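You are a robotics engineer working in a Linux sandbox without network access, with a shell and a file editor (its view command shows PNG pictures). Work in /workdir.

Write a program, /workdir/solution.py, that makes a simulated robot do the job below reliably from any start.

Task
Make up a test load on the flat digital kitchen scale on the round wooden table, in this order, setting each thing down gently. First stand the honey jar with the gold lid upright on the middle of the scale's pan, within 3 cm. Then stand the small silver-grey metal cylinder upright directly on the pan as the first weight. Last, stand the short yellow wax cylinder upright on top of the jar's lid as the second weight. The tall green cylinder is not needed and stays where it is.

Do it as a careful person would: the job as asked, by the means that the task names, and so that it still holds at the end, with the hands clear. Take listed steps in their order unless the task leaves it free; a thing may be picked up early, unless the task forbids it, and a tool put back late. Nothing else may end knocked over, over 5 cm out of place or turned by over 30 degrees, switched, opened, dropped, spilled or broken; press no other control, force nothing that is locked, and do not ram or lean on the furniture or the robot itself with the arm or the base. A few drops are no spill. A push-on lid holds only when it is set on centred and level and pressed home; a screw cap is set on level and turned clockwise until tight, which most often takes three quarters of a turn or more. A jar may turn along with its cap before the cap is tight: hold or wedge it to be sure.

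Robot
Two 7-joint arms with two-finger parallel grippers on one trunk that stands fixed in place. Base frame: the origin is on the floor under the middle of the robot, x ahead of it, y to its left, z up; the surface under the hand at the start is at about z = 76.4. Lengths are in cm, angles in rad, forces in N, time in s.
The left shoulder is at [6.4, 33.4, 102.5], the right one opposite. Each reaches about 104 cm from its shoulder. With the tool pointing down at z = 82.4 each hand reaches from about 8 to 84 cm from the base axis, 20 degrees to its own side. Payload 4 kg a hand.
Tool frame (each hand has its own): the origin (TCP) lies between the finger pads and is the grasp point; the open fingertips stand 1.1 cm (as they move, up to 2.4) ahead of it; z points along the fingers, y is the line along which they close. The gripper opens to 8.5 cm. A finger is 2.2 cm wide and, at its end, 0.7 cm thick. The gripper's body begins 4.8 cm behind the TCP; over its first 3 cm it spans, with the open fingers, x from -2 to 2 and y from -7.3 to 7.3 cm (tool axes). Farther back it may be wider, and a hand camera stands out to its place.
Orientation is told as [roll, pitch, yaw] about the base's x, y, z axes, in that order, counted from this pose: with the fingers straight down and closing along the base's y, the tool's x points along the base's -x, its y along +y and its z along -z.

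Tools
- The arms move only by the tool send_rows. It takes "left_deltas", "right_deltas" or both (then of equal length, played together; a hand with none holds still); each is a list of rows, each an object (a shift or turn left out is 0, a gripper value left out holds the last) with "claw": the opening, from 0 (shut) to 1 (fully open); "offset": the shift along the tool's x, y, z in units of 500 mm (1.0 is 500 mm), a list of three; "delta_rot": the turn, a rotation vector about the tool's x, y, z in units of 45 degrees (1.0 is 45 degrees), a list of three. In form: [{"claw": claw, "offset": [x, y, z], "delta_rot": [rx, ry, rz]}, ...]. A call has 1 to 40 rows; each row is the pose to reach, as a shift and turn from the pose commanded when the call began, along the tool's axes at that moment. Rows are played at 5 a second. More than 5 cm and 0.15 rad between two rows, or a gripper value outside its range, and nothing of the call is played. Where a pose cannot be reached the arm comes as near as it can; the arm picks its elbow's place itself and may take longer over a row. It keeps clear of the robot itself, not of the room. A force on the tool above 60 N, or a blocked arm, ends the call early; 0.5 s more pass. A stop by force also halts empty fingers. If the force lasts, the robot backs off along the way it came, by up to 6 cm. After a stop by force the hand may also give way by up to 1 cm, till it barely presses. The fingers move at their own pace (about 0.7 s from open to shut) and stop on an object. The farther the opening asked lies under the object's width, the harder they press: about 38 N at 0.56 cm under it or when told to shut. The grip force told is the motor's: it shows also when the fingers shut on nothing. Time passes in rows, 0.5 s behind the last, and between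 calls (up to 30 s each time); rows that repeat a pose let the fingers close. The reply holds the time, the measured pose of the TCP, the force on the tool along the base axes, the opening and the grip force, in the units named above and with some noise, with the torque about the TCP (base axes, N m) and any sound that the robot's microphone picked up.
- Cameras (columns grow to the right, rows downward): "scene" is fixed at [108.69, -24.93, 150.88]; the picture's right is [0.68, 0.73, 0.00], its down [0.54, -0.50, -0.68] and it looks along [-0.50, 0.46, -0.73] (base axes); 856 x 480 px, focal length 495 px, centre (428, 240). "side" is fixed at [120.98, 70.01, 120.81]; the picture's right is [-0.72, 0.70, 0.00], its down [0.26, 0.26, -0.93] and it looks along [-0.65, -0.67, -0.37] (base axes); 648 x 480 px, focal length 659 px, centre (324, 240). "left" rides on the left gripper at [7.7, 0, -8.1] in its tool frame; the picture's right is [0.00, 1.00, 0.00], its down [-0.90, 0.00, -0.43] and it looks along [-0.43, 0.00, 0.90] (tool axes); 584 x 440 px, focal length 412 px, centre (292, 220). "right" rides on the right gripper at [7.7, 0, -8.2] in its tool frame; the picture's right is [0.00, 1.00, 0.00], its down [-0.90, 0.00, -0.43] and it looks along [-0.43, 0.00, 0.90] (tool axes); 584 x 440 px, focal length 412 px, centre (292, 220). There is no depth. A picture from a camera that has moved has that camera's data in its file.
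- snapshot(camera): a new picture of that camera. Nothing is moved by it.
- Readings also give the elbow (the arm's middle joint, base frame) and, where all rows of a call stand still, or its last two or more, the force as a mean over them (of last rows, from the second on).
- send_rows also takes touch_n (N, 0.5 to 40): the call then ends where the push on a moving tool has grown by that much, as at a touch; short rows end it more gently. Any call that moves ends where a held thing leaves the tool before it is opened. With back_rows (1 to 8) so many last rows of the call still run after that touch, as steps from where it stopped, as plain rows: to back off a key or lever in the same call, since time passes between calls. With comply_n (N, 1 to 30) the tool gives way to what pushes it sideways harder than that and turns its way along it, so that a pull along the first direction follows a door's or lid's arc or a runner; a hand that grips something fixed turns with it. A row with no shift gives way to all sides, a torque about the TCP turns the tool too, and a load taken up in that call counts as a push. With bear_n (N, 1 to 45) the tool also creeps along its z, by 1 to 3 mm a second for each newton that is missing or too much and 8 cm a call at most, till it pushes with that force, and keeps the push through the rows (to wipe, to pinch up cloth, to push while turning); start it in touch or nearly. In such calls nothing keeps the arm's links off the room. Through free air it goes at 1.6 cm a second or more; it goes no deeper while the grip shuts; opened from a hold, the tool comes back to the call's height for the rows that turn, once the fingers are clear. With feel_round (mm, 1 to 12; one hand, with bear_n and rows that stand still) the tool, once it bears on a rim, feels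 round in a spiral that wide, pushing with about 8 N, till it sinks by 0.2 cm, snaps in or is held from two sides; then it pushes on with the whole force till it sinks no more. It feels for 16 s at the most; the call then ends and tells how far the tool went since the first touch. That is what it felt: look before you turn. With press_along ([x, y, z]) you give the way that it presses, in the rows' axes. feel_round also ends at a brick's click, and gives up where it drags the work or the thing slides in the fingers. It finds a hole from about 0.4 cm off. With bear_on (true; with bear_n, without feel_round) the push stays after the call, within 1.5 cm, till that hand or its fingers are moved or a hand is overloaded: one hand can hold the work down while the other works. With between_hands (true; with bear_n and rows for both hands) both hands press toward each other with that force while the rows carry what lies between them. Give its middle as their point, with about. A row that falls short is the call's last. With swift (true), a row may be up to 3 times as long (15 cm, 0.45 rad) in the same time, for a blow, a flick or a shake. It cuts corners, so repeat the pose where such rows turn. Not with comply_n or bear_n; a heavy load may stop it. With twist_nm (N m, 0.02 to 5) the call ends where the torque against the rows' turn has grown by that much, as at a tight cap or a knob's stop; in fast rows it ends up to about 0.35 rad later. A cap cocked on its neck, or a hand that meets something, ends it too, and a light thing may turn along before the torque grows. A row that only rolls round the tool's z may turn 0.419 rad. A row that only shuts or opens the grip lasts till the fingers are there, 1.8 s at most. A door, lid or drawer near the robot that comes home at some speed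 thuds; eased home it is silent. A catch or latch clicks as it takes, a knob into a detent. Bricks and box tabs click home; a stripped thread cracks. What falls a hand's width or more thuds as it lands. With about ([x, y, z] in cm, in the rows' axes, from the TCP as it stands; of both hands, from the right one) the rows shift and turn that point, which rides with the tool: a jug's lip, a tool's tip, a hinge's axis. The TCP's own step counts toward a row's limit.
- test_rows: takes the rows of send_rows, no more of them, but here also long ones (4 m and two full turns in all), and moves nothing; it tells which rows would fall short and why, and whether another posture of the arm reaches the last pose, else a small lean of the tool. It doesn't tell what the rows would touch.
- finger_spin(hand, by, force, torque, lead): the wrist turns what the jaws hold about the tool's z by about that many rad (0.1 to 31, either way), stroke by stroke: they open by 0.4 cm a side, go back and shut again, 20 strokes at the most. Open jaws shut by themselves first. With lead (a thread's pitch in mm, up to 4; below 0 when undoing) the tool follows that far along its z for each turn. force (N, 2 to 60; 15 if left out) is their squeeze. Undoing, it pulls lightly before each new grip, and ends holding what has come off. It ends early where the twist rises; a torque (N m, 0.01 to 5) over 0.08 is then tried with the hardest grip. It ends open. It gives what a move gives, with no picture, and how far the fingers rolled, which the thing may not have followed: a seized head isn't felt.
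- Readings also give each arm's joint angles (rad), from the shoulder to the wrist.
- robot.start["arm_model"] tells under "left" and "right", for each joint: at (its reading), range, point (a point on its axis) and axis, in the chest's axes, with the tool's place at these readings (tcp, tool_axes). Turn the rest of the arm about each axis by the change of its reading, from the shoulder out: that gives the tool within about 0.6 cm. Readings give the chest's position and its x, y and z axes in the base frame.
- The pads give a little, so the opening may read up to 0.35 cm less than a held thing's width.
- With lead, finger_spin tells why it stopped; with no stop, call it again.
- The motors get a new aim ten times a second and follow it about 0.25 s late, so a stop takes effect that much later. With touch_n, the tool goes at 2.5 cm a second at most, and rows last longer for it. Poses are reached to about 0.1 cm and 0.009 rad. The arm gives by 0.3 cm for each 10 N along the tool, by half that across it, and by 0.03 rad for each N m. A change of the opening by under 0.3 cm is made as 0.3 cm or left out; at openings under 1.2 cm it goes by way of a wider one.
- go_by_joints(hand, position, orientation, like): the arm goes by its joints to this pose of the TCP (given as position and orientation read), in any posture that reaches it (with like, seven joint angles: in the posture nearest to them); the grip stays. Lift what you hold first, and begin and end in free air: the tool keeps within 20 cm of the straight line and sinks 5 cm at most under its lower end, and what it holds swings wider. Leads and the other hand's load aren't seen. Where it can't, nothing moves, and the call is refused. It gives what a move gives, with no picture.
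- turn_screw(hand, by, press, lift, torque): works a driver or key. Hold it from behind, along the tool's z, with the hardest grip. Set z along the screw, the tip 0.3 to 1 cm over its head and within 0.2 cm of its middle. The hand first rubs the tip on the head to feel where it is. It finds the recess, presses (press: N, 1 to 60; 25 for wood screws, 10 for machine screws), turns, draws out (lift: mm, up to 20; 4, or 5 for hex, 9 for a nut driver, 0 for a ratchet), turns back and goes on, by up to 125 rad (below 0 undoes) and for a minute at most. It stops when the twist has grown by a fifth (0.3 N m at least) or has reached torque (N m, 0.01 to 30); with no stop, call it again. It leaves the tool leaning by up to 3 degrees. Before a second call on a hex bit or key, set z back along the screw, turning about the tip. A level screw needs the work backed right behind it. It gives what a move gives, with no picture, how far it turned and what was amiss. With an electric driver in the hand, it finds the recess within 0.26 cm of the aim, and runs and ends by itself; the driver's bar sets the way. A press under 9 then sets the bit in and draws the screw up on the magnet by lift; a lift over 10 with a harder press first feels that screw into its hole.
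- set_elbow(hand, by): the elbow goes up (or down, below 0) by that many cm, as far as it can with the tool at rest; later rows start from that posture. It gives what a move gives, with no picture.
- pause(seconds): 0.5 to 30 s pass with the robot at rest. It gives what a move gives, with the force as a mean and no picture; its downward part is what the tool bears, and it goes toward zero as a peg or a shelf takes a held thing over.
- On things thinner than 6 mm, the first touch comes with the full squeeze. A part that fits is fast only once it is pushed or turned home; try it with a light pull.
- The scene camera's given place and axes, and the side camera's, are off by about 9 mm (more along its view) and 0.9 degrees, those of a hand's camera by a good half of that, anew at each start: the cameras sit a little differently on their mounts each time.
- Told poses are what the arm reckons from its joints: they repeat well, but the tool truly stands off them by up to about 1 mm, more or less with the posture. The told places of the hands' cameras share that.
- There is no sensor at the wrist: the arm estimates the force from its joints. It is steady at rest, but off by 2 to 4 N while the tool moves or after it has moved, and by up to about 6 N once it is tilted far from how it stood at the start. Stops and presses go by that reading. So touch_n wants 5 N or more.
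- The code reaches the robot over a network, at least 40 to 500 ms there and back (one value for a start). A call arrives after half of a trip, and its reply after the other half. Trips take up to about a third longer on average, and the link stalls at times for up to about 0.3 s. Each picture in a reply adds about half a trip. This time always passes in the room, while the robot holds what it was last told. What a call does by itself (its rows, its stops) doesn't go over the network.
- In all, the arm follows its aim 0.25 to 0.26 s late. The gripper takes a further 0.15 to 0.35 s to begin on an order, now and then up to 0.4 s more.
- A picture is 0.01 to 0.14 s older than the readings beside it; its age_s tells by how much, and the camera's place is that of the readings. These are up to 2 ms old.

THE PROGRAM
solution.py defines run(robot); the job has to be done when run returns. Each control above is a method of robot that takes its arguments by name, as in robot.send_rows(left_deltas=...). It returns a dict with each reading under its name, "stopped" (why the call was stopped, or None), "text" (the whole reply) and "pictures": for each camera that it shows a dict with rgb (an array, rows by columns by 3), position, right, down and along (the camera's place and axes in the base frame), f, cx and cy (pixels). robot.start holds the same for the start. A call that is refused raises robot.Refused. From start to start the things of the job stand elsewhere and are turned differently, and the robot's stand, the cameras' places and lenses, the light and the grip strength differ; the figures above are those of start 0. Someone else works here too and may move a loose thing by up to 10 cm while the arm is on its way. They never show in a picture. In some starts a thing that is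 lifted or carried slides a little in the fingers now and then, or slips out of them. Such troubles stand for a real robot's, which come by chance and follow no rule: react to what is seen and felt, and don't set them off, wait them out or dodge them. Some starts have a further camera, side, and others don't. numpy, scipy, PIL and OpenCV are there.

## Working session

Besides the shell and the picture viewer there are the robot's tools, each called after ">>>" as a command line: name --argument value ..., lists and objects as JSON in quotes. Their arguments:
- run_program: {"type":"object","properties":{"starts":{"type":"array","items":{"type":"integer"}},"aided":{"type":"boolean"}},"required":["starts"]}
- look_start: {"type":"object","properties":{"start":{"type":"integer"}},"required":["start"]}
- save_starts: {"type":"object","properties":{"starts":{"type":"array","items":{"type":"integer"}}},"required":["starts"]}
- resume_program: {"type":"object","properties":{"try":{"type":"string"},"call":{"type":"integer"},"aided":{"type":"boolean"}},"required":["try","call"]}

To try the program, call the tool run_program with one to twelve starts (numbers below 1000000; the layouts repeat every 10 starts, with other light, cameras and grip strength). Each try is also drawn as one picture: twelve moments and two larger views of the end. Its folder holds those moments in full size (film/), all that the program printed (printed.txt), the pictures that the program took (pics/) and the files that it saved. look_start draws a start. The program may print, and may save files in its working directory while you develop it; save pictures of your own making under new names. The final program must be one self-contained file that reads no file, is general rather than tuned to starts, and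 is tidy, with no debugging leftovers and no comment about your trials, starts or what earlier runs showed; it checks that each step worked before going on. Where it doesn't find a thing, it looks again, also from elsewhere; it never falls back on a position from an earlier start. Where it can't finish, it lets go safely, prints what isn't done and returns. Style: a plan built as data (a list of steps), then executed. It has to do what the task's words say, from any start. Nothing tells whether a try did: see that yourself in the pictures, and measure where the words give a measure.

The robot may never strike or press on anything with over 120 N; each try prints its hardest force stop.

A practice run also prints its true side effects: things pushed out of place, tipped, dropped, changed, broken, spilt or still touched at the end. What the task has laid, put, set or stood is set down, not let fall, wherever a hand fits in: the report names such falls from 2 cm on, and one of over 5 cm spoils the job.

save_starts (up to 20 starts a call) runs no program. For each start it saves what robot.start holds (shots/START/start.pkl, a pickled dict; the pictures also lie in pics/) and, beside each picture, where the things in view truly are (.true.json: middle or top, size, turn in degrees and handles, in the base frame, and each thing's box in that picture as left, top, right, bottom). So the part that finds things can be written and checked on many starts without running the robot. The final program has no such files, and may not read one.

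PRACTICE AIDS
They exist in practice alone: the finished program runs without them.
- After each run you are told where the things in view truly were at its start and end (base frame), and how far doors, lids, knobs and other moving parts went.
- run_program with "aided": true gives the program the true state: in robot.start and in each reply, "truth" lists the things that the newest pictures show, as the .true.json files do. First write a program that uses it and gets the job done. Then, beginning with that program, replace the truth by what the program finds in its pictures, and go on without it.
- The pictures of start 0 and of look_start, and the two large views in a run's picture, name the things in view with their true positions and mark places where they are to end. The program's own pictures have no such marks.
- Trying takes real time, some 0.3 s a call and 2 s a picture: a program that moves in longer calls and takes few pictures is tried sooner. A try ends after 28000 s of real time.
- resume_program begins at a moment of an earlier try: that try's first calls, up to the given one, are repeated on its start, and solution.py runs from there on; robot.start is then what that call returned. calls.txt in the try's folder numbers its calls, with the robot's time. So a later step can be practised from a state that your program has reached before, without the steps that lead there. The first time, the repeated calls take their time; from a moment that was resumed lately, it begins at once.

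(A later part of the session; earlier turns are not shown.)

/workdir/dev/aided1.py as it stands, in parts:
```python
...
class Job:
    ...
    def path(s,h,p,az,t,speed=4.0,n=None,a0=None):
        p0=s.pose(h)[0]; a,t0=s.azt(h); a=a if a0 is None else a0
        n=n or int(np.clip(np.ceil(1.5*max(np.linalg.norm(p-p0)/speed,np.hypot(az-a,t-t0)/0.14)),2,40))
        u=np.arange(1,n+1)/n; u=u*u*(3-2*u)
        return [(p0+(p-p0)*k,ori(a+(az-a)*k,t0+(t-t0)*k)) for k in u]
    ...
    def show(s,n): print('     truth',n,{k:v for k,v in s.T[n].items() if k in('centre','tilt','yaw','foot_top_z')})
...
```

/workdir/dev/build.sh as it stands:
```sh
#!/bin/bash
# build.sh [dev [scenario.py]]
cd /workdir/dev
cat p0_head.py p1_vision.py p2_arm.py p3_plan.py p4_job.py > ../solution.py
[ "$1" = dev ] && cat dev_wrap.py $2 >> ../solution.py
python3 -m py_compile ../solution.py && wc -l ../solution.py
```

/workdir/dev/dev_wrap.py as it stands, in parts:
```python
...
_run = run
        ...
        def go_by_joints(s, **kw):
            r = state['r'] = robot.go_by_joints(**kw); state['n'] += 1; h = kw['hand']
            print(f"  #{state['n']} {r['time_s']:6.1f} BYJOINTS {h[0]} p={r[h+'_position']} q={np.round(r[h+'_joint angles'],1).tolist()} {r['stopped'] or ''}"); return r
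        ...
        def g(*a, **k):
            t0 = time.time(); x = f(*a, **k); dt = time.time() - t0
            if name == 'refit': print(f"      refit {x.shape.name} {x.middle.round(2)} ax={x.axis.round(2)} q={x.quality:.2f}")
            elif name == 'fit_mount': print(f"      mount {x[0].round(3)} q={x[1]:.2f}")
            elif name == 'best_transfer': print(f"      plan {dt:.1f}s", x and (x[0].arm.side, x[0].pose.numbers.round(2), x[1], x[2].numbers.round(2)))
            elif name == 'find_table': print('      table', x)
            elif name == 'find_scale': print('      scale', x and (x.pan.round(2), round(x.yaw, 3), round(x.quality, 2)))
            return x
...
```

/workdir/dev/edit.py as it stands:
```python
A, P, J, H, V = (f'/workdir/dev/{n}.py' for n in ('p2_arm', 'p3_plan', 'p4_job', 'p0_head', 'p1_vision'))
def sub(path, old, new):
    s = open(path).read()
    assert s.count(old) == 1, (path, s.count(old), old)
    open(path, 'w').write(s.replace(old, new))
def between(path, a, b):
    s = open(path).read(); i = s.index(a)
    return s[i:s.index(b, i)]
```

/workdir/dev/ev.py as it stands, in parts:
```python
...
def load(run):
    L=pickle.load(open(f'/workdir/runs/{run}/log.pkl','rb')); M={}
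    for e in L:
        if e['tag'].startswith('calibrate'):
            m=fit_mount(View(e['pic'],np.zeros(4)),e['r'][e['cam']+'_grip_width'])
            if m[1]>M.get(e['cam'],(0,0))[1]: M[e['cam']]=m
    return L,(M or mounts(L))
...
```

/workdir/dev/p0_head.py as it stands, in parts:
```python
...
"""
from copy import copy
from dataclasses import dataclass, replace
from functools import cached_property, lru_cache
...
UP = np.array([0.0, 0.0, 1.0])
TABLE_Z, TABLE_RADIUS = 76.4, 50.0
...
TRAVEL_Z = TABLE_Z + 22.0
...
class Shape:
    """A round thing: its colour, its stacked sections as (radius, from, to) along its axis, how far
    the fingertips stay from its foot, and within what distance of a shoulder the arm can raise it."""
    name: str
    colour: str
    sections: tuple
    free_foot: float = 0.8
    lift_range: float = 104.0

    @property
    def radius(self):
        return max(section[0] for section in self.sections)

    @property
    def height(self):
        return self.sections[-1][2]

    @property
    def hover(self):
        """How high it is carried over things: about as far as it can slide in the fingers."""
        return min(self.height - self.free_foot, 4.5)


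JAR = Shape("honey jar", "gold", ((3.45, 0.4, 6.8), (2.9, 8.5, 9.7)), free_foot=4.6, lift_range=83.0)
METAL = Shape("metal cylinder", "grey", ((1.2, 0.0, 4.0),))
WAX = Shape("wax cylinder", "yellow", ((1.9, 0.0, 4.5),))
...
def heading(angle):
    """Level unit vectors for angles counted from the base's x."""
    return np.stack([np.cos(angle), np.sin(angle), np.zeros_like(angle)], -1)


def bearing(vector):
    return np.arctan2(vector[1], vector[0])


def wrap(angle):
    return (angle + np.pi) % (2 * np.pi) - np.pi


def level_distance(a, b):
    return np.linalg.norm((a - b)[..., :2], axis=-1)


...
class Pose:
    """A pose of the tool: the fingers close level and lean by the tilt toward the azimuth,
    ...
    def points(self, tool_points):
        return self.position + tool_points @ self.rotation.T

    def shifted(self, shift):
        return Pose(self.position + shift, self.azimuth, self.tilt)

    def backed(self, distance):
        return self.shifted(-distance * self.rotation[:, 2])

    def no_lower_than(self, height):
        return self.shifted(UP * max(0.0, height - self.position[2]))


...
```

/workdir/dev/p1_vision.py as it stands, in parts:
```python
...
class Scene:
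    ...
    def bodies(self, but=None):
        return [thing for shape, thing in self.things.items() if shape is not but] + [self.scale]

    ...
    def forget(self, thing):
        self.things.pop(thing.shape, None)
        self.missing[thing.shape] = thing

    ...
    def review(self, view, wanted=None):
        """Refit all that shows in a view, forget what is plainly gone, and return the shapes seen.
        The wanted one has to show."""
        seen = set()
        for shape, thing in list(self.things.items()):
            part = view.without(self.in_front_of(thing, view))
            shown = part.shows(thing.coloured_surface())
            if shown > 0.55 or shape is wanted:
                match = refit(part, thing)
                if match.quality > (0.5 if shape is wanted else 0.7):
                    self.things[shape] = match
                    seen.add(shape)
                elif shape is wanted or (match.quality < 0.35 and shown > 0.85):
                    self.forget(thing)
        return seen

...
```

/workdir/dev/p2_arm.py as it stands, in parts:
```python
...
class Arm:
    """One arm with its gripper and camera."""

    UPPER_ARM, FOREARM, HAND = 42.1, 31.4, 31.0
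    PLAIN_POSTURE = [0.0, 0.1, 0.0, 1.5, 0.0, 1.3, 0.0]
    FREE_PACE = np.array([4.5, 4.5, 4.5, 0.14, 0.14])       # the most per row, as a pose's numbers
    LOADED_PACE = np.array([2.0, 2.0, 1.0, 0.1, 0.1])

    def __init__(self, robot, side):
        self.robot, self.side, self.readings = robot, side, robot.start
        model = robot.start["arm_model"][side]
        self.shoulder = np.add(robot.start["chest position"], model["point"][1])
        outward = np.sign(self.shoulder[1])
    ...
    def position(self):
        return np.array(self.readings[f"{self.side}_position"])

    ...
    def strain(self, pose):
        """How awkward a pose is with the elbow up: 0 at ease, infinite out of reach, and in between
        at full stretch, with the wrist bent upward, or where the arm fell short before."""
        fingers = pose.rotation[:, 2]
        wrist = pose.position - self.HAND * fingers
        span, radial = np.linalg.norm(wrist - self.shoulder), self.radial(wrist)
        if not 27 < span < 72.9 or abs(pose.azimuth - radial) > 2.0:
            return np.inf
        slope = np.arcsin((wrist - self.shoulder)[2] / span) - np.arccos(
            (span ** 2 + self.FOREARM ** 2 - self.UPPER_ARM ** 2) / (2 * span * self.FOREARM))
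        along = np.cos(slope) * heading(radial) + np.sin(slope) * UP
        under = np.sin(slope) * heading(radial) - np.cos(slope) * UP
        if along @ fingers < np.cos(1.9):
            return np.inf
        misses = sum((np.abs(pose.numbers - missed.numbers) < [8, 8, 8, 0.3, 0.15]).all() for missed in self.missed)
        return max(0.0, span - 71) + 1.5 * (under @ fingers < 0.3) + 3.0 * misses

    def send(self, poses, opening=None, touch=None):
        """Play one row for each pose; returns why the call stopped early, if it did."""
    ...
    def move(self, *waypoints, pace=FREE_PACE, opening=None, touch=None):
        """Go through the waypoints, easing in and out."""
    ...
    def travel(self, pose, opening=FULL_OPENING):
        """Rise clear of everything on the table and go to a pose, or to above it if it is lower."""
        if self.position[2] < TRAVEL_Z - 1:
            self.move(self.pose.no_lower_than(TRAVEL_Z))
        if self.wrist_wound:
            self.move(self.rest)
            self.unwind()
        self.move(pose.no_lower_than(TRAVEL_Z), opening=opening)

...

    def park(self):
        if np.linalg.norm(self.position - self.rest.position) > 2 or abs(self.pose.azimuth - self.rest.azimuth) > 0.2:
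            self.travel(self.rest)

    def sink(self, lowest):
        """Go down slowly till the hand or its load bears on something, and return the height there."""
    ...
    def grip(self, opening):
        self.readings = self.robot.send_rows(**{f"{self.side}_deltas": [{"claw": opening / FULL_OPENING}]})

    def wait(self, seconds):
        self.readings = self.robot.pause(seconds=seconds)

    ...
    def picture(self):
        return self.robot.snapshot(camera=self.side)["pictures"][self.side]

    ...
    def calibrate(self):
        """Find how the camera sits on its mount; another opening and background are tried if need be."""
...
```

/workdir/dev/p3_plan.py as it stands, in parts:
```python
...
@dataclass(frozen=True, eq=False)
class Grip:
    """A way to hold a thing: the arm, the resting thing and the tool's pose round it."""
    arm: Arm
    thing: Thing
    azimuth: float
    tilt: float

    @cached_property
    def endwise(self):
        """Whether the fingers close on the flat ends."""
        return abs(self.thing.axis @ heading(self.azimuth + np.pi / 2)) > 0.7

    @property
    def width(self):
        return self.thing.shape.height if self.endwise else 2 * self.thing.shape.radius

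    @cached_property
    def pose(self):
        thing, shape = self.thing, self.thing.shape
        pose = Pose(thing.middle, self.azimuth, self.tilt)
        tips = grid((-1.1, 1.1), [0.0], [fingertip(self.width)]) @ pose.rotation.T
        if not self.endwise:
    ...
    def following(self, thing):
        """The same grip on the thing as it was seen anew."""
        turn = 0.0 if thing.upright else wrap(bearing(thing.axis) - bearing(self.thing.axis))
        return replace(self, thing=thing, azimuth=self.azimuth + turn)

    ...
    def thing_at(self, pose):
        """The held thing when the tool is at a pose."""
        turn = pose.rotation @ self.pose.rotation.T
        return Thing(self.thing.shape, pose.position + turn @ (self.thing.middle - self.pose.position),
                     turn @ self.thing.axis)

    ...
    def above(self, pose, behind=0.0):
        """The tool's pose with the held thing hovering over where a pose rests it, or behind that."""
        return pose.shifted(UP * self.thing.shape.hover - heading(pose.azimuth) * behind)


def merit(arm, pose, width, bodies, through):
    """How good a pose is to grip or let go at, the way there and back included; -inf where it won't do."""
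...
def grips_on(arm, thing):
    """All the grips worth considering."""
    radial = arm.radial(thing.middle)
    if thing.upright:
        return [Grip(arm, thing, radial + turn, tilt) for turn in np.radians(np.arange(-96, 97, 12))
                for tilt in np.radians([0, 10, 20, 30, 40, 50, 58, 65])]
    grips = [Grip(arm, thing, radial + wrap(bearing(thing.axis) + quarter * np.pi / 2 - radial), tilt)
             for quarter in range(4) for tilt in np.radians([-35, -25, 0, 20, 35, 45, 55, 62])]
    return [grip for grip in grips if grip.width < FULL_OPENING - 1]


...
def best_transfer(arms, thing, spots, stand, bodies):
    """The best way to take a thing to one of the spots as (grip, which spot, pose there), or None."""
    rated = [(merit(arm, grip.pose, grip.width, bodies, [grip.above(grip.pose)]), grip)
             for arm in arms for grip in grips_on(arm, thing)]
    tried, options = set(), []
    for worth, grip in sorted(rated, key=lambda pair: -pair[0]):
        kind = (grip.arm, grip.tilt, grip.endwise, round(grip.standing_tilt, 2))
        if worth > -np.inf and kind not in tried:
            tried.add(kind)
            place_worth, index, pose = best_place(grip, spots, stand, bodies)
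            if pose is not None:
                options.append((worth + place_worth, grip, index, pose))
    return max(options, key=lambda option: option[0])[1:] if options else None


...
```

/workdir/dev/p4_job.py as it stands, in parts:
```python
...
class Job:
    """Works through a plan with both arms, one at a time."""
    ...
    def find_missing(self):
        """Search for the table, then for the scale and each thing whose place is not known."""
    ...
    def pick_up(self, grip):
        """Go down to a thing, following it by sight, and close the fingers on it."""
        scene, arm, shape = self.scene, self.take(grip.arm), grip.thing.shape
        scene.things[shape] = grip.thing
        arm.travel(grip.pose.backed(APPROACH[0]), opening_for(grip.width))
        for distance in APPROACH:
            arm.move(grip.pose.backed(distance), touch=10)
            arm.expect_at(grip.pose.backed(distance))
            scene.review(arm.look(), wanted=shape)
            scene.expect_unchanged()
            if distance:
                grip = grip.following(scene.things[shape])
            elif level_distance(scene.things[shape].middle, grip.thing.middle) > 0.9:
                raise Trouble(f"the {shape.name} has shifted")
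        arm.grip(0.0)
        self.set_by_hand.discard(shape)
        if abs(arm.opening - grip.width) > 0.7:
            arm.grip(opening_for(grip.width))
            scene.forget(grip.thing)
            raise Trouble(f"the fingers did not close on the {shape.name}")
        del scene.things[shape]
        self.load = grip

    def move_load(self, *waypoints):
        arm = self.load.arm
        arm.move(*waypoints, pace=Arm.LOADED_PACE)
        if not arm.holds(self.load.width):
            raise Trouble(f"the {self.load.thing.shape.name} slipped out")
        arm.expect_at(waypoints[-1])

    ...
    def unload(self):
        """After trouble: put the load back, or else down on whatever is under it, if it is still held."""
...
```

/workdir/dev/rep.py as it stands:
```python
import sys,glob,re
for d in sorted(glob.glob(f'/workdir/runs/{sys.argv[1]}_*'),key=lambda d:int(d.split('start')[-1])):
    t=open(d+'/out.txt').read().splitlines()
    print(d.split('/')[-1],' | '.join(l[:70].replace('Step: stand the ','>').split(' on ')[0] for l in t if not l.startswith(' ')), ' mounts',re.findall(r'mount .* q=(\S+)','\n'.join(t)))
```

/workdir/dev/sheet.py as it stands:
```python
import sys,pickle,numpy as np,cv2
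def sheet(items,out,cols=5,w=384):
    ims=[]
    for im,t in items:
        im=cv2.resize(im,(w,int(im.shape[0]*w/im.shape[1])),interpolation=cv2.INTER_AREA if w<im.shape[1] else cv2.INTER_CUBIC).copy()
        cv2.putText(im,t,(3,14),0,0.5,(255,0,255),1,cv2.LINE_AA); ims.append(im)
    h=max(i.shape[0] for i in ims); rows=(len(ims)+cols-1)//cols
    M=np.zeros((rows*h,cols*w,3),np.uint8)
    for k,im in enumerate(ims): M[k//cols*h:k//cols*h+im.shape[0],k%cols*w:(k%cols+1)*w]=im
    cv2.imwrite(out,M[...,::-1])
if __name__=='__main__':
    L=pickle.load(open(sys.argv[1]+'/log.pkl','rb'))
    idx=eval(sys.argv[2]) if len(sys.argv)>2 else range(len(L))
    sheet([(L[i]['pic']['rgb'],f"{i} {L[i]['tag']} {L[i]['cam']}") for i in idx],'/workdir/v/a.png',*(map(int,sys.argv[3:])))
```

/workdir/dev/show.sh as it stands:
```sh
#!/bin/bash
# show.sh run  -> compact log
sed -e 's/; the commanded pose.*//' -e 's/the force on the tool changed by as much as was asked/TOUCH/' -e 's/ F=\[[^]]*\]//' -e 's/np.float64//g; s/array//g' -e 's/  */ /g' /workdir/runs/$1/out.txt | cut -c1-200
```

```bash
cd /workdir/dev && cp p3_plan.py /tmp/p3_before.py && python3 - <<'EOF'
from edit import *
sub(P, between(P, 'class Grip:', '    @cached_property\n    def endwise'), '''class Grip:
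    """A way to hold a thing: the arm, the resting thing and the tool's pose round it.
    A lying thing that is taken askew turns by that angle as the fingers close."""
    arm: Arm
    found: Thing
    azimuth: float
    tilt: float
    skew: float = 0.0

    @cached_property
    def thing(self):
        return replace(self.found, axis=Rotation.from_rotvec(self.skew * UP).apply(self.found.axis))

''')
sub(P, '''wrap(bearing(thing.axis) - bearing(self.thing.axis))
        return replace(self, thing=thing, azimuth=self.azimuth + turn)''', '''wrap(bearing(thing.axis) - bearing(self.found.axis))
        return replace(self, found=thing, azimuth=self.azimuth + turn)''')
sub(P, between(P, "    grips = [Grip(arm, thing, radial + wrap(bearing(thing.axis) + quarter", "    return [grip for grip in grips"),
'''    skews = np.array([0.0, -1.0, 1.0]) * (0.2 if thing.shape is JAR else 0.42)
    grips = [Grip(arm, thing, radial + wrap(bearing(thing.axis) + skew + quarter * np.pi / 2 - radial), tilt, skew)
             for skew in skews for quarter in range(4) for tilt in np.radians([-35, -25, -12, 0, 12, 24, 35, 45, 55, 62])]
''')
sub(P, "[grip.above(grip.pose)]), grip)", "[grip.above(grip.pose)]) - 5 * abs(grip.skew), grip)")
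sub(J, "        scene.things[shape] = grip.thing\n", "")
sub(J, "scene.forget(grip.thing)", "scene.forget(grip.found)")
EOF
time python3 t23.py 240
```

```text
Counter({('ok', 1): 149, ('ok', 2): 64, ('ok', 3): 19, ('nogrip', 1): 8})
nogrip 1 4 metal [2.6, -4.6, 2.0] [0.0, 0.0, 1.0] 59 {'honey': 0.7, 'scale': 0.3}
nogrip 1 9 wax c [5.9, 3.7, 1.9] [0.6, 0.8, 0.0] 77 {'honey': 0.8, 'scale': 0.3}
nogrip 1 9 metal [7.5, 9.8, -0.6] [-1.0, 0.0, 0.0] 77 {'green': 5.2, 'scale': 0.1}
nogrip 1 0 wax c [22.3, 6.4, 0.1] [-0.6, 0.8, 0.0] 84 {'green': 4.8}
nogrip 1 3 wax c [3.8, 6.2, 1.9] [-0.8, -0.7, 0.0] 77 {'honey': 1.2, 'scale': 0.3}
nogrip 1 5 honey [34.2, 21.2, 1.7] [-0.4, -0.9, 0.0] 91 {}
nogrip 1 3 metal [13.4, 0.7, -0.6] [-0.9, -0.5, 0.0] 88 {'scale': 1.9}
nogrip 1 3 metal [5.4, -3.9, 1.2] [-0.6, 0.8, 0.0] 80 {'honey': 0.9, 'scale': 0.3}
real	2m19.982s
user	4m0.593s
sys	0m0.125s
```

```bash
cd /workdir/dev && cat > s_lay.py <<'EOF'

def scenario(robot):
    job = Job(robot)
    for arm in job.arms: arm.calibrate()
    job.find_missing()
    far = job.scene.things[JAR].middle[0] > 85
    for shape in ((JAR,) if far else (JAR, METAL, WAX)):
        try:
            thing = job.scene.things[shape]; bodies = job.scene.bodies(but=shape)
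            def after(g):
                pose = Pose(g.pose.position, g.azimuth, -0.4 if g.tilt > 0.5 else 1.1)
                low = pose.points(g.points)[:, 2].min()
                return pose.shifted(UP * (TABLE_Z + 0.6 - low))
            if far:
                rated = [(merit(a, g.pose, g.width, bodies, []), g) for a in job.arms for g in grips_on(a, thing) if g.tilt > 0.95]
            else:
                rated = [(merit(a, g.pose, g.width, bodies, [after(g), after(g).shifted(UP * 4)]), g) for a in job.arms for g in grips_on(a, thing) if 0.6 < g.tilt < 0.9 or g.tilt == 0]
            grip = max(rated, key=lambda p: p[0])[1]; arm = grip.arm
            job.pick_up(grip); grip = job.load
            if far:
                d = 96 - level_distance(arm.position, arm.shoulder)
                arm.move(arm.pose.shifted(heading(grip.azimuth) * d + UP * 0.3), pace=Arm.LOADED_PACE / 2)
                arm.sink(grip.pose.position[2] - 1); arm.grip(8.5); job.load = None; arm.move(arm.pose.backed(8))
                job.scene.forget(grip.thing)
            else:
                job.move_load(grip.pose.shifted(UP * 4), after(grip).shifted(UP * 4), after(grip))
                arm.grip(8.5); job.load = None; t = grip.thing_at(arm.pose)
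                arm.move(arm.pose.shifted(UP * 10)); arm.wait(3)
                job.scene.forget(t)
            job.find_missing()
        except Trouble as t:
            print('SCENARIO trouble', t)
            if job.load: job.unload()
            job.find_missing()
    print('SCENARIO done')
    globals()['Job'] = lambda robot: job
    _run(robot)
EOF
./build.sh dev s_lay.py
```

```text
1415 ../solution.py
```

>>> run_program --starts '[3,0,1,7,9]' --aided true

```text
start 3: the program ran to its end; ended at 224 s after 100 calls; force stops 0; side effects: none; picture: runs/013_start3/film.png
truly, at the start (base frame, cm): honey jar middle [94.1, 27.4, 81.2], turned -109.0 degrees; kitchen scale pan top [74.6, 0.0, 78.2], turned -90.0 degrees; solder ingot middle [72.4, -38.9, 78.4], turned 157.0 degrees; cake of wax middle [66.2, -27.5, 78.6], turned 106.0 degrees; lid middle [94.1, 27.4, 85.6], turned -109.0 degrees; kitchen scale tare button middle [64.2, -5.5, 78.3], slid to -0.0 (shut 0.0, open 0.2)
truly, at the end (base frame, cm): honey jar middle [74.2, -0.1, 83.0], turned 180.0 degrees; kitchen scale pan top [74.6, 0.0, 78.2], turned -90.0 degrees; solder ingot middle [69.9, -4.4, 80.2], turned -151.0 degrees; cake of wax middle [74.4, 0.0, 90.4], turned 126.0 degrees; lid middle [74.2, -0.1, 87.4], turned 180.0 degrees
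truly, parts that move: kitchen scale tare button slides from 0 (shut) to 2 (open) mm: -0 at the start, -0 to -0 on the way, -0 at the end

start 0: the program ran to its end; ended at 225 s after 102 calls; force stops 0; side effects: none; picture: runs/013_start0/film.png
truly, at the start (base frame, cm): honey jar middle [86.6, 38.6, 81.2], turned 20.0 degrees; kitchen scale pan top [66.8, 14.9, 78.2], turned -90.0 degrees; solder ingot middle [75.5, -5.7, 78.4], turned 109.0 degrees; cake of wax middle [89.1, 0.2, 78.6], turned 48.0 degrees; lid middle [86.6, 38.6, 85.6], turned 20.0 degrees; kitchen scale tare button middle [56.4, 9.4, 78.3], slid to -0.0 (shut 0.0, open 0.2); kitchen scale middle [65.0, 14.9, 77.3], turned -90.0 degrees
truly, at the end (base frame, cm): honey jar middle [66.7, 14.5, 83.0], turned -17.0 degrees; kitchen scale pan top [66.8, 14.9, 78.2], turned -90.0 degrees; solder ingot middle [62.2, 19.1, 80.2], turned 92.0 degrees; cake of wax middle [66.6, 14.4, 90.4], turned 52.0 degrees; lid middle [66.7, 14.5, 87.4], turned -17.0 degrees
truly, parts that move: kitchen scale tare button slides from 0 (shut) to 2 (open) mm: -0 at the start, -0 to -0 on the way, -0 at the end

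start 1: the program ran to its end; ended at 518 s after 264 calls; force stops 0; side effects: wax piece tipped; solder piece tipped; honey tipped; picture: runs/013_start1/film.png
truly, at the start (base frame, cm): honey jar middle [60.0, 22.2, 81.2], turned 101.0 degrees; kitchen scale pan top [48.8, -5.0, 78.2], turned -90.0 degrees; solder ingot middle [50.1, -17.9, 78.4], turned 177.0 degrees; cake of wax middle [65.5, -9.3, 78.6], turned 94.0 degrees; lid middle [60.0, 22.2, 85.6], turned 101.0 degrees; kitchen scale tare button middle [38.4, -10.5, 78.3], slid to -0.0 (shut 0.0, open 0.2); kitchen scale middle [47.0, -5.0, 77.3], turned -90.0 degrees; bar of polishing compound middle [65.0, 8.0, 80.4], turned -90.0 degrees
truly, at the end (base frame, cm): honey jar middle [60.5, 23.0, 79.9], turned -178.0 degrees; kitchen scale pan top [48.8, -5.0, 78.2], turned -90.0 degrees; solder ingot middle [50.0, -15.9, 77.6], turned -179.0 degrees; cake of wax middle [65.3, -9.2, 78.3], turned -177.0 degrees; lid middle [60.2, 27.5, 79.9], turned -178.0 degrees
truly, parts that move: kitchen scale tare button slides from 0 (shut) to 2 (open) mm: -0 at the start, -0 to -0 on the way, -0 at the end

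start 7: the program ran to its end; ended at 820 s after 372 calls; force stops 0; side effects: honey tipped; picture: runs/013_start7/film.png
truly, at the start (base frame, cm): honey jar middle [57.7, 17.1, 81.2], turned 6.0 degrees; kitchen scale pan top [53.0, -5.0, 78.2], turned -90.0 degrees; solder ingot middle [45.9, -19.5, 78.4], turned 105.0 degrees; cake of wax middle [78.3, -18.3, 78.6], turned -1.0 degrees; lid middle [57.7, 17.1, 85.6], turned 6.0 degrees; kitchen scale tare button middle [42.6, -10.5, 78.3], slid to -0.0 (shut 0.0, open 0.2); bar of polishing compound middle [69.2, 8.0, 80.4], turned -90.0 degrees; kitchen scale middle [51.2, -5.0, 77.3], turned -90.0 degrees
truly, at the end (base frame, cm): honey jar middle [58.2, 17.7, 79.9], turned 0.0 degrees; kitchen scale pan top [53.0, -5.0, 78.2], turned -90.0 degrees; solder ingot middle [36.1, -17.9, 78.4], turned 105.0 degrees; cake of wax middle [78.3, -18.3, 78.6], turned -1.0 degrees; lid middle [58.2, 22.1, 79.9], turned 0.0 degrees
truly, parts that move: kitchen scale tare button slides from 0 (shut) to 2 (open) mm: -0 at the start, -0 to -0 on the way, -0 at the end

start 9: the program ran to its end; ended at 318 s after 153 calls; force stops 0; side effects: solder piece tipped; picture: runs/013_start9/film.png
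truly, at the start (base frame, cm): honey jar middle [53.6, 5.7, 81.2], turned 92.0 degrees; kitchen scale pan top [72.0, 0.0, 78.2], turned -90.0 degrees; solder ingot middle [42.9, -12.7, 78.4], turned -42.0 degrees; cake of wax middle [57.0, -16.7, 78.6], turned 60.0 degrees; lid middle [53.6, 5.7, 85.6], turned 92.0 degrees; kitchen scale tare button middle [61.6, -5.5, 78.3], slid to -0.0 (shut 0.0, open 0.2)
truly, at the end (base frame, cm): honey jar middle [71.7, 0.0, 83.0], turned -51.0 degrees; kitchen scale pan top [72.0, 0.0, 78.2], turned -90.0 degrees; solder ingot middle [44.1, -13.8, 77.6], turned 50.0 degrees; cake of wax middle [52.2, -22.2, 78.6], turned 60.0 degrees; lid middle [71.7, 0.0, 87.4], turned -51.0 degrees
truly, parts that move: kitchen scale tare button slides from 0 (shut) to 2 (open) mm: -0 at the start, -0 to -0 on the way, -0 at the end
```

```bash
cd /workdir && python3 dev/rep.py 013 | cut -c1-700; for s in 1 7 9; do echo "== $s"; dev/show.sh 013_start$s | sed -n '/SCENARIO done/,$p' | grep -v "search.*None" | sed 's/ q=\[.*\]//; s/PIC\([0-9]*\) [a-z_<]* /P\1 /' | head -24 | cut -c1-150; done
```

```text
013_start0 SCENARIO done | >honey jar | >metal cylinder | >wax cylinder | Trouble: the wax cylinder is not where it was | >wax cylinder  mounts ['0.92', '0.89']
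013_start1 SCENARIO done | >honey jar | Trouble: the honey jar is not where it was | >honey jar | Trouble: the honey jar is not where it was | >honey jar | Trouble: the honey jar is not where it was | >honey jar | Trouble: the honey jar is not where it was | >honey jar | Trouble: the honey jar is not where it was | >honey jar | Trouble: the honey jar is not where it was | >honey jar | Trouble: the honey jar is not where it was | >honey jar | Trouble: the honey jar is not where it was | >honey jar | Trouble: the honey jar is not where it was | >honey jar | Trouble: the honey jar is not where it was | >honey jar | Trouble: the honey jar is not where it was | >honey jar | Trouble: the honey jar
013_start3 SCENARIO trouble the left arm stopped: it gets no lower | SCENARIO done | >honey jar | >metal cylinder | Trouble: the metal cylinder is not where it was | >metal cylinder | >wax cylinder  mounts ['0.92', '0.87']
013_start7 SCENARIO trouble the metal cylinder is not where it was | SCENARIO trouble the left arm fell short | SCENARIO done | >honey jar | Trouble: the honey jar is not where it was | >honey jar | Trouble: the honey jar is not where it was | >honey jar | Trouble: the honey jar is not where it was | >honey jar | Trouble: the honey jar is not where it was | >honey jar | Trouble: the honey jar is not where it was | >honey jar | Trouble: the honey jar is not where it was | >honey jar | Trouble: the honey jar is not where it was | >honey jar | Trouble: the honey jar is not where it was | >honey jar | Trouble: the honey jar is not where it was | >honey jar | Trouble: the honey jar is not where i
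013_start9 SCENARIO trouble the wax cylinder is not where it was | SCENARIO done | >honey jar | >metal cylinder | Trouble: the right arm fell short | >metal cylinder | Trouble: the right arm fell short | >metal cylinder | Trouble: the right arm fell short | >metal cylinder | Trouble: the right arm fell short | >metal cylinder | Trouble: the right arm fell short | >metal cylinder | Trouble: the right arm fell short | >metal cylinder | Trouble: the right arm fell short | >metal cylinder | Trouble: the right arm fell short | >metal cylinder | Trouble: the right arm fell short | >metal cylinder | Trouble: the right arm fell short | >metal cylinder | Trouble: the right arm fell short | >metal cyl
== 1
SCENARIO done
Step: stand the honey jar on the middle of the pan
 plan 0.2s ('left', ([60.52, 22.83, 81.72, -1.49, 0.79]), 0, ([47.69, -6.45, 82.58, -2.13, -0.79]))
 #63 145.1 travel<park<take r n=17 p=[45.04, -48.06, 112.11] w=8.48 
 #64 150.3 travel<pick_up l n=23 p=[59.88, 29.78, 98.26] w=8.53 
 #65 154.6 pick_up l n=4 p=[59.98, 29.89, 88.75] w=8.53 
 #66 P19 left 
 refit honey jar [60.54 23.36 79.85] ax=[-0.07 1. 0. ] q=0.98
 #67 157.6 pick_up l n=2 p=[60.34, 26.1, 84.97] w=8.53 
 #68 P20 left 
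 refit honey jar [60.52 23.33 79.85] ax=[-0.08 1. 0. ] q=0.97
 #69 160.2 pick_up l n=2 p=[60.56, 22.85, 81.67] w=8.53 
 #70 P21 left 
 refit honey jar [60.47 23.61 79.85] ax=[-0.09 1. 0. ] q=0.16
Trouble: the honey jar is not where it was
 #71 162.1 travel<look_at<find l n=6 p=[60.6, 22.88, 98.54] w=8.53 
 #72 165.8 travel<look_at<find l n=15 p=[57.07, 24.03, 107.56] w=8.53 
 #73 P22 left 
 search honey jar (([60.43, 23.26, 79.85]), ([-0.08, 1. , 0. ]), (0.87))
 #74 167.7 travel<look_at<find l n=4 p=[54.48, 24.36, 98.36] w=8.53 
 #75 P23 left 
 search honey jar (([60.53, 23.26, 79.85]), ([-0.09, 1. , 0. ]), (0.88))
Step: stand the honey jar on the middle of the pan
 plan 0.2s ('left', ([60.57, 22.8 , 81.72, -1.48, 0.79]), 0, ([47.69, -6.45, 82.58, -2.13, -0.79]))
== 7
SCENARIO done
Step: stand the honey jar on the middle of the pan
 plan 0.2s ('left', ([58.32, 17.53, 83.21, -1.56, 1.08]), 0, ([51.66, -7.62, 82.61, -2.08, -0.49]))
 #72 178.7 travel<pick_up l n=14 p=[58.3, 26.43, 98.44] w=8.51 
 #73 183.6 pick_up l n=4 p=[58.14, 26.29, 87.87] w=8.51 
 #74 P25 left 
 refit green cylinder [69.52 7.81 80.4 ] ax=[0. 0. 1.] q=1.00
 refit honey jar [58.32 17.81 79.85] ax=[-0. 1. 0.] q=0.85
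 #75 187.1 pick_up l n=2 p=[58.41, 21.35, 85.34] w=8.51 
 #76 P26 left 
 refit green cylinder [69.43 7.89 80.4 ] ax=[0. 0. 1.] q=1.00
 refit honey jar [58.26 17.84 79.85] ax=[0. 1. 0.] q=0.98
 #77 190.1 pick_up l n=2 p=[58.23, 17.39, 83.22] w=8.51 
 #78 P27 left 
 refit green cylinder [69.38 7.96 80.4 ] ax=[0. 0. 1.] q=1.00
 refit honey jar [58.38 18.02 79.85] ax=[0.02 1. 0. ] q=0.15
Trouble: the honey jar is not where it was
 #79 192.5 travel<look_at<find l n=6 p=[58.27, 17.42, 98.42] w=8.51 
 #80 196.6 travel<look_at<find l n=16 p=[55.01, 18.9, 107.64] w=8.51 
 #81 P28 left 
 #82 199.2 travel<look_at<find l n=4 p=[50.62, 20.97, 115.73] w=8.51 
 #83 P29 left 
 search honey jar (([58.4 , 18.1 , 79.85]), ([-0.01, 1. , 0. ]), (0.94))
 #84 202.2 travel<look_at<find l n=7 p=[52.58, 19.73, 98.38] w=8.51 
== 9
SCENARIO done
Step: stand the honey jar on the middle of the pan
 plan 0.2s ('left', ([54.92, 4.97, 80.92, 1.42, -0.61]), 0, ([71.75, 1.15, 82.48, -1.59, 0.96]))
 #64 155.4 travel<park<take r n=13 p=[45.11, -47.98, 112.04] w=8.53 
 #65 160.3 travel<pick_up l n=21 p=[55.8, 10.58, 98.4] w=8.53 
 #66 164.6 pick_up l n=4 p=[55.8, 10.57, 89.12] w=8.53 
 #67 P21 left 
 refit honey jar [55.11 5.12 79.85] ax=[0.14 0.99 0. ] q=0.92
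 refit metal cylinder [ 43.84 -14.48 77.6 ] ax=[-0.8 0.6 0. ] q=0.87
 refit wax cylinder [ 52.04 -23.35 78.65] ax=[0. 0. 1.] q=0.99
 #68 167.8 pick_up l n=2 p=[55.36, 7.11, 84.66] w=8.53 
 #69 P22 left 
 refit honey jar [54.88 5.08 79.85] ax=[0.18 0.98 0. ] q=0.93
 refit metal cylinder [ 43.35 -15.44 77.6 ] ax=[-0.78 0.63 0. ] q=0.70
 refit wax cylinder [ 52. -23.86 78.65] ax=[0. 0. 1.] q=0.98
 #70 170.6 pick_up l n=2 p=[54.75, 4.46, 80.87] w=8.53 
 #71 P23 left 
 refit honey jar [54.7 5.27 79.85] ax=[0.26 0.97 0. ] q=0.80
 #72 172.8 grip<pick_up l n=1 p=[54.78, 4.51, 80.89] w=6.92 
 #73 175.2 carry l n=8 p=[54.86, 4.57, 86.16] w=6.92 
 #74 181.2 carry l n=27 p=[63.2, 5.25, 88.59] w=6.92 
 #75 187.2 carry l n=27 p=[71.87, 6.16, 87.02] w=6.85 
 #76 P24 left jar=[71.9, 5.1, 87.5] t0
 #77 188.8 l n=4 p=[71.7, 1.16, 87.02] w=6.85 
```

```bash
cd /workdir && dev/show.sh 013_start9 | sed -n '/^Step: stand the metal/,$p' | head -32 | cut -c1-170; python3 - <<'EOF'
import sys; sys.path.insert(0,'/workdir/dev')
from ev import *
it=[]
for r,idx in (('013_start1',(20,21)),('013_start7',(26,27)),('013_start9',(22,23))):
    L=pickle.load(open(f'/workdir/runs/{r}/log.pkl','rb'))
    it+=[(L[i]['pic']['rgb'],f'{r} {i}') for i in idx]
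sheet(it[::2]+it[1::2],'/workdir/v/a.png',3,420)
EOF
```

```text
Step: stand the metal cylinder on the pan
 plan 0.6s ('right', ([ 42.71, -14.93, 79.4 , 2.46, -0.44]), 0, ([65.76, -5.19, 81.02, 0.44, 1.13]))
 #85 209.8 travel<park<take l n=20 p=[45.11, 48.1, 111.79] w=8.53 q=[-0.2, 0.1, 0.2, 1.5, -0.1, 1.3, 0.1] 
 #86 217.0 travel<pick_up r n=33 p=[39.41, -12.28, 98.42] w=4.45 q=[3.1, -0.6, 1.7, 1.9, 1.0, 1.5, 0.8] 
 #87 218.5 pick_up r n=4 p=[39.38, -12.37, 96.88] w=4.45 q=[3.1, -0.7, 1.6, 1.9, 1.1, 1.6, 0.7] 
 #88 pause {'seconds': 0.5}
 #89 pause {'seconds': 1.5}
Trouble: the right arm fell short
Step: stand the metal cylinder on the pan
 plan 0.6s ('right', ([ 42.5 , -14.76, 79.36, 2.46, -0.61]), 1, ([65.9 , 5.51, 81.29, -0.56, 0.96]))
 #90 223.3 travel<pick_up r n=2 p=[39.41, -12.38, 98.45] w=4.45 q=[3.0, -0.7, 1.6, 1.9, 1.0, 1.6, 0.8] 
 #91 224.1 travel<pick_up r n=3 p=[39.38, -12.31, 98.41] w=4.45 q=[3.1, -0.7, 1.6, 1.9, 1.0, 1.6, 0.8] 
 #92 224.9 pick_up r n=5 p=[39.36, -12.29, 98.28] w=4.45 q=[3.1, -0.7, 1.6, 1.9, 1.0, 1.6, 0.8] 
 #93 pause {'seconds': 0.5}
 #94 pause {'seconds': 1.5}
Trouble: the right arm fell short
Step: stand the metal cylinder on the pan
 plan 0.6s ('right', ([ 42.98, -14.71, 79.4 , 2.04, -0.44]), 0, ([65.76, -5.19, 81.02, 0.44, 1.13]))
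 #95 229.7 travel<pick_up r n=5 p=[39.62, -12.46, 98.37] w=4.45 q=[3.1, -0.7, 1.6, 1.9, 1.0, 1.6, 0.7] 
 #96 230.5 pick_up r n=6 p=[39.68, -12.38, 98.24] w=4.45 q=[3.1, -0.7, 1.6, 1.9, 1.0, 1.6, 0.7] 
 #97 pause {'seconds': 0.5}
 #98 pause {'seconds': 1.5}
Trouble: the right arm fell short
Step: stand the metal cylinder on the pan
 plan 0.6s ('right', ([ 42.85, -14.47, 79.36, 2.04, -0.61]), 1, ([65.9 , 5.51, 81.29, -0.56, 0.96]))
 #99 235.1 travel<pick_up r n=5 p=[39.83, -12.38, 98.26] w=4.45 q=[3.1, -0.7, 1.6, 1.9, 1.0, 1.6, 0.7] 
 #100 235.9 pick_up r n=6 p=[39.91, -12.37, 98.28] w=4.45 q=[3.1, -0.7, 1.6, 1.9, 1.0, 1.6, 0.7] 
 #101 pause {'seconds': 0.5}
 #102 pause {'seconds': 1.5}
Trouble: the right arm fell short
Step: stand the metal cylinder on the pan
 plan 0.6s ('right', ([ 42.71, -14.93, 79.4 , 2.46, -0.44]), 0, ([65.76, -5.19, 81.02, 0.44, 1.13]))
```

View /workdir/v/a.png

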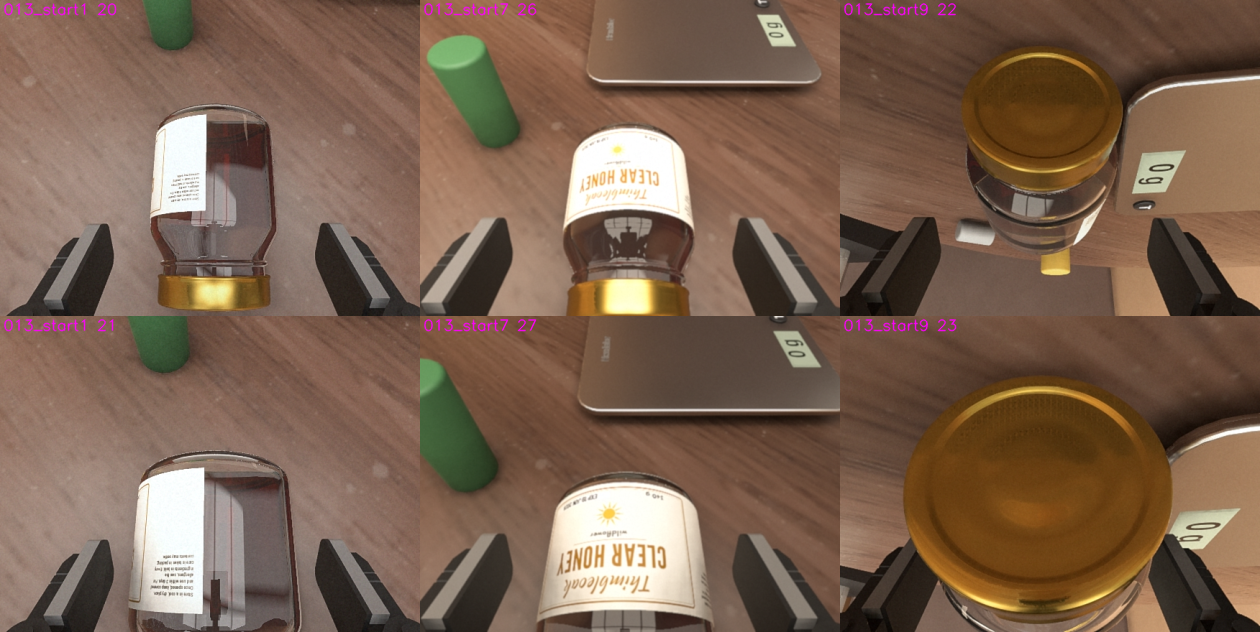

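```bash
cd /workdir/dev && python3 - <<'EOF'
from edit import *
sub(V, "        The wanted one has to show.\"\"\"", "        The wanted one has to be seen unless it is out of the picture.\"\"\"")
sub(V, "if shown > 0.55 or shape is wanted:", "if shown > (0.25 if shape is wanted else 0.55):")
sub(A, between(A, "    @property\n    def wrist_wound", "    @property\n    def pose(self)"), '''    @property
    def wound_up(self):
        """Whether one of the joints that turn about the links is getting near its limit."""
        return (np.abs(self.readings[f"{self.side}_joint angles"][::2]) > [2.0, 2.0, 2.0, 2.7]).any()

''')
sub(A, between(A, "        if self.wrist_wound:", "    def park(self)"), '''        pose = pose.no_lower_than(TRAVEL_Z)
        self.move(pose, opening=opening)
        if self.wound_up:
            self.unwind(pose.no_lower_than(TRAVEL_Z + 8))
            self.move(pose)

    def unwind(self, pose):
        """Rise to a pose and take the plainest posture there, if there is a way to it."""
        self.move(pose)
        orientation = Rotation.from_matrix(pose.rotation * [-1, 1, -1]).as_euler("xyz")
        with suppress(self.robot.Refused):
            self.readings = self.robot.go_by_joints(hand=self.side, position=pose.position.tolist(),
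                                                    orientation=orientation.tolist(), like=self.PLAIN_POSTURE)

''')
sub(A, "PLAIN_POSTURE = [0.0, 0.1, 0.0, 1.5, 0.0, 1.3, 0.0]", "PLAIN_POSTURE = [0.0, 0.5, 0.0, 1.5, 0.0, 1.0, 0.0]")
sub(A, between(A, "        if along @ fingers < np.cos(1.9):", "        return max(0.0, span - 71)"), '''        misses = sum((np.abs(pose.numbers - missed.numbers) < [8, 8, 8, 0.3, 0.15]).all() for missed in self.missed)
        if along @ fingers < np.cos(1.9) or misses > 1:
            return np.inf
''')
sub(H, "from copy import copy\n", "from contextlib import suppress\nfrom copy import copy\n")
EOF
./build.sh dev s_lay.py
```

```text
1415 ../solution.py
```

>>> run_program --starts '[1,7,9,6]' --aided true

```text
start 1: the program ran to its end; ended at 654 s after 276 calls; force stops 0; side effects: wax piece tipped; solder piece tipped; picture: runs/014_start1/film.png
truly, at the start (base frame, cm): honey jar middle [60.0, 22.2, 81.2], turned 101.0 degrees; kitchen scale pan top [48.8, -5.0, 78.2], turned -90.0 degrees; solder ingot middle [50.1, -17.9, 78.4], turned 177.0 degrees; cake of wax middle [65.5, -9.3, 78.6], turned 94.0 degrees; lid middle [60.0, 22.2, 85.6], turned 101.0 degrees; kitchen scale tare button middle [38.4, -10.5, 78.3], slid to -0.0 (shut 0.0, open 0.2); kitchen scale middle [47.0, -5.0, 77.3], turned -90.0 degrees; bar of polishing compound middle [65.0, 8.0, 80.4], turned -90.0 degrees
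truly, at the end (base frame, cm): honey jar middle [48.7, -4.8, 83.0], turned 63.0 degrees; kitchen scale pan top [48.8, -5.0, 78.2], turned -90.0 degrees; solder ingot middle [50.3, -17.0, 77.6], turned -179.0 degrees; cake of wax middle [65.3, -9.3, 78.3], turned -177.0 degrees; lid middle [48.7, -4.8, 87.4], turned 63.0 degrees
truly, parts that move: kitchen scale tare button slides from 0 (shut) to 2 (open) mm: -0 at the start, -0 to -0 on the way, -0 at the end

start 7: the program ran to its end; ended at 876 s after 399 calls; force stops 0; side effects: none; picture: runs/014_start7/film.png
truly, at the start (base frame, cm): honey jar middle [57.7, 17.1, 81.2], turned 6.0 degrees; kitchen scale pan top [53.0, -5.0, 78.2], turned -90.0 degrees; solder ingot middle [45.9, -19.5, 78.4], turned 105.0 degrees; cake of wax middle [78.3, -18.3, 78.6], turned -1.0 degrees; lid middle [57.7, 17.1, 85.6], turned 6.0 degrees; kitchen scale tare button middle [42.6, -10.5, 78.3], slid to -0.0 (shut 0.0, open 0.2); bar of polishing compound middle [69.2, 8.0, 80.4], turned -90.0 degrees; kitchen scale middle [51.2, -5.0, 77.3], turned -90.0 degrees
truly, at the end (base frame, cm): honey jar middle [53.4, -4.7, 83.0], turned 150.0 degrees; kitchen scale pan top [53.0, -5.0, 78.2], turned -90.0 degrees; solder ingot middle [48.9, -9.3, 80.2], turned 115.0 degrees; cake of wax middle [53.3, -4.8, 90.4], turned 18.0 degrees; lid middle [53.4, -4.7, 87.4], turned 150.0 degrees
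truly, parts that move: kitchen scale tare button slides from 0 (shut) to 2 (open) mm: -0 at the start, -0 to -0 on the way, -0 at the end

start 9: the program ran to its end; ended at 420 s after 167 calls; force stops 0; side effects: solder piece tipped; picture: runs/014_start9/film.png
truly, at the start (base frame, cm): honey jar middle [53.6, 5.7, 81.2], turned 92.0 degrees; kitchen scale pan top [72.0, 0.0, 78.2], turned -90.0 degrees; solder ingot middle [42.9, -12.7, 78.4], turned -42.0 degrees; cake of wax middle [57.0, -16.7, 78.6], turned 60.0 degrees; lid middle [53.6, 5.7, 85.6], turned 92.0 degrees; kitchen scale tare button middle [61.6, -5.5, 78.3], slid to -0.0 (shut 0.0, open 0.2)
truly, at the end (base frame, cm): honey jar middle [71.7, -0.2, 83.0], turned -76.0 degrees; kitchen scale pan top [72.0, 0.0, 78.2], turned -90.0 degrees; solder ingot middle [67.6, 4.4, 80.2], turned -34.0 degrees; cake of wax middle [71.6, -0.3, 90.4], turned -128.0 degrees; lid middle [71.7, -0.2, 87.4], turned -76.0 degrees
truly, parts that move: kitchen scale tare button slides from 0 (shut) to 2 (open) mm: -0 at the start, -0 to -0 on the way, -0 at the end

start 6: the program ran to its end; ended at 367 s after 146 calls; force stops 0; side effects: none; picture: runs/014_start6/film.png
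truly, at the start (base frame, cm): honey jar middle [68.2, 25.7, 81.2], turned 151.0 degrees; kitchen scale pan top [61.8, 8.8, 78.2], turned -90.0 degrees; solder ingot middle [57.2, -25.9, 78.4], turned -38.0 degrees; cake of wax middle [76.8, 7.1, 78.6], turned -11.0 degrees; lid middle [68.2, 25.7, 85.6], turned 151.0 degrees; kitchen scale tare button middle [51.4, 3.3, 78.3], slid to -0.0 (shut 0.0, open 0.2); kitchen scale middle [60.0, 8.8, 77.3], turned -90.0 degrees; bar of polishing compound middle [78.0, 21.8, 80.4], turned -90.0 degrees
truly, at the end (base frame, cm): honey jar middle [61.6, 8.7, 83.0], turned 134.0 degrees; kitchen scale pan top [61.8, 8.8, 78.2], turned -90.0 degrees; solder ingot middle [57.4, 4.2, 80.2], turned -103.0 degrees; cake of wax middle [61.6, 8.6, 90.4], turned -2.0 degrees; lid middle [61.6, 8.7, 87.4], turned 134.0 degrees
truly, parts that move: kitchen scale tare button slides from 0 (shut) to 2 (open) mm: -0 at the start, -0 to -0 on the way, -0 at the end
```

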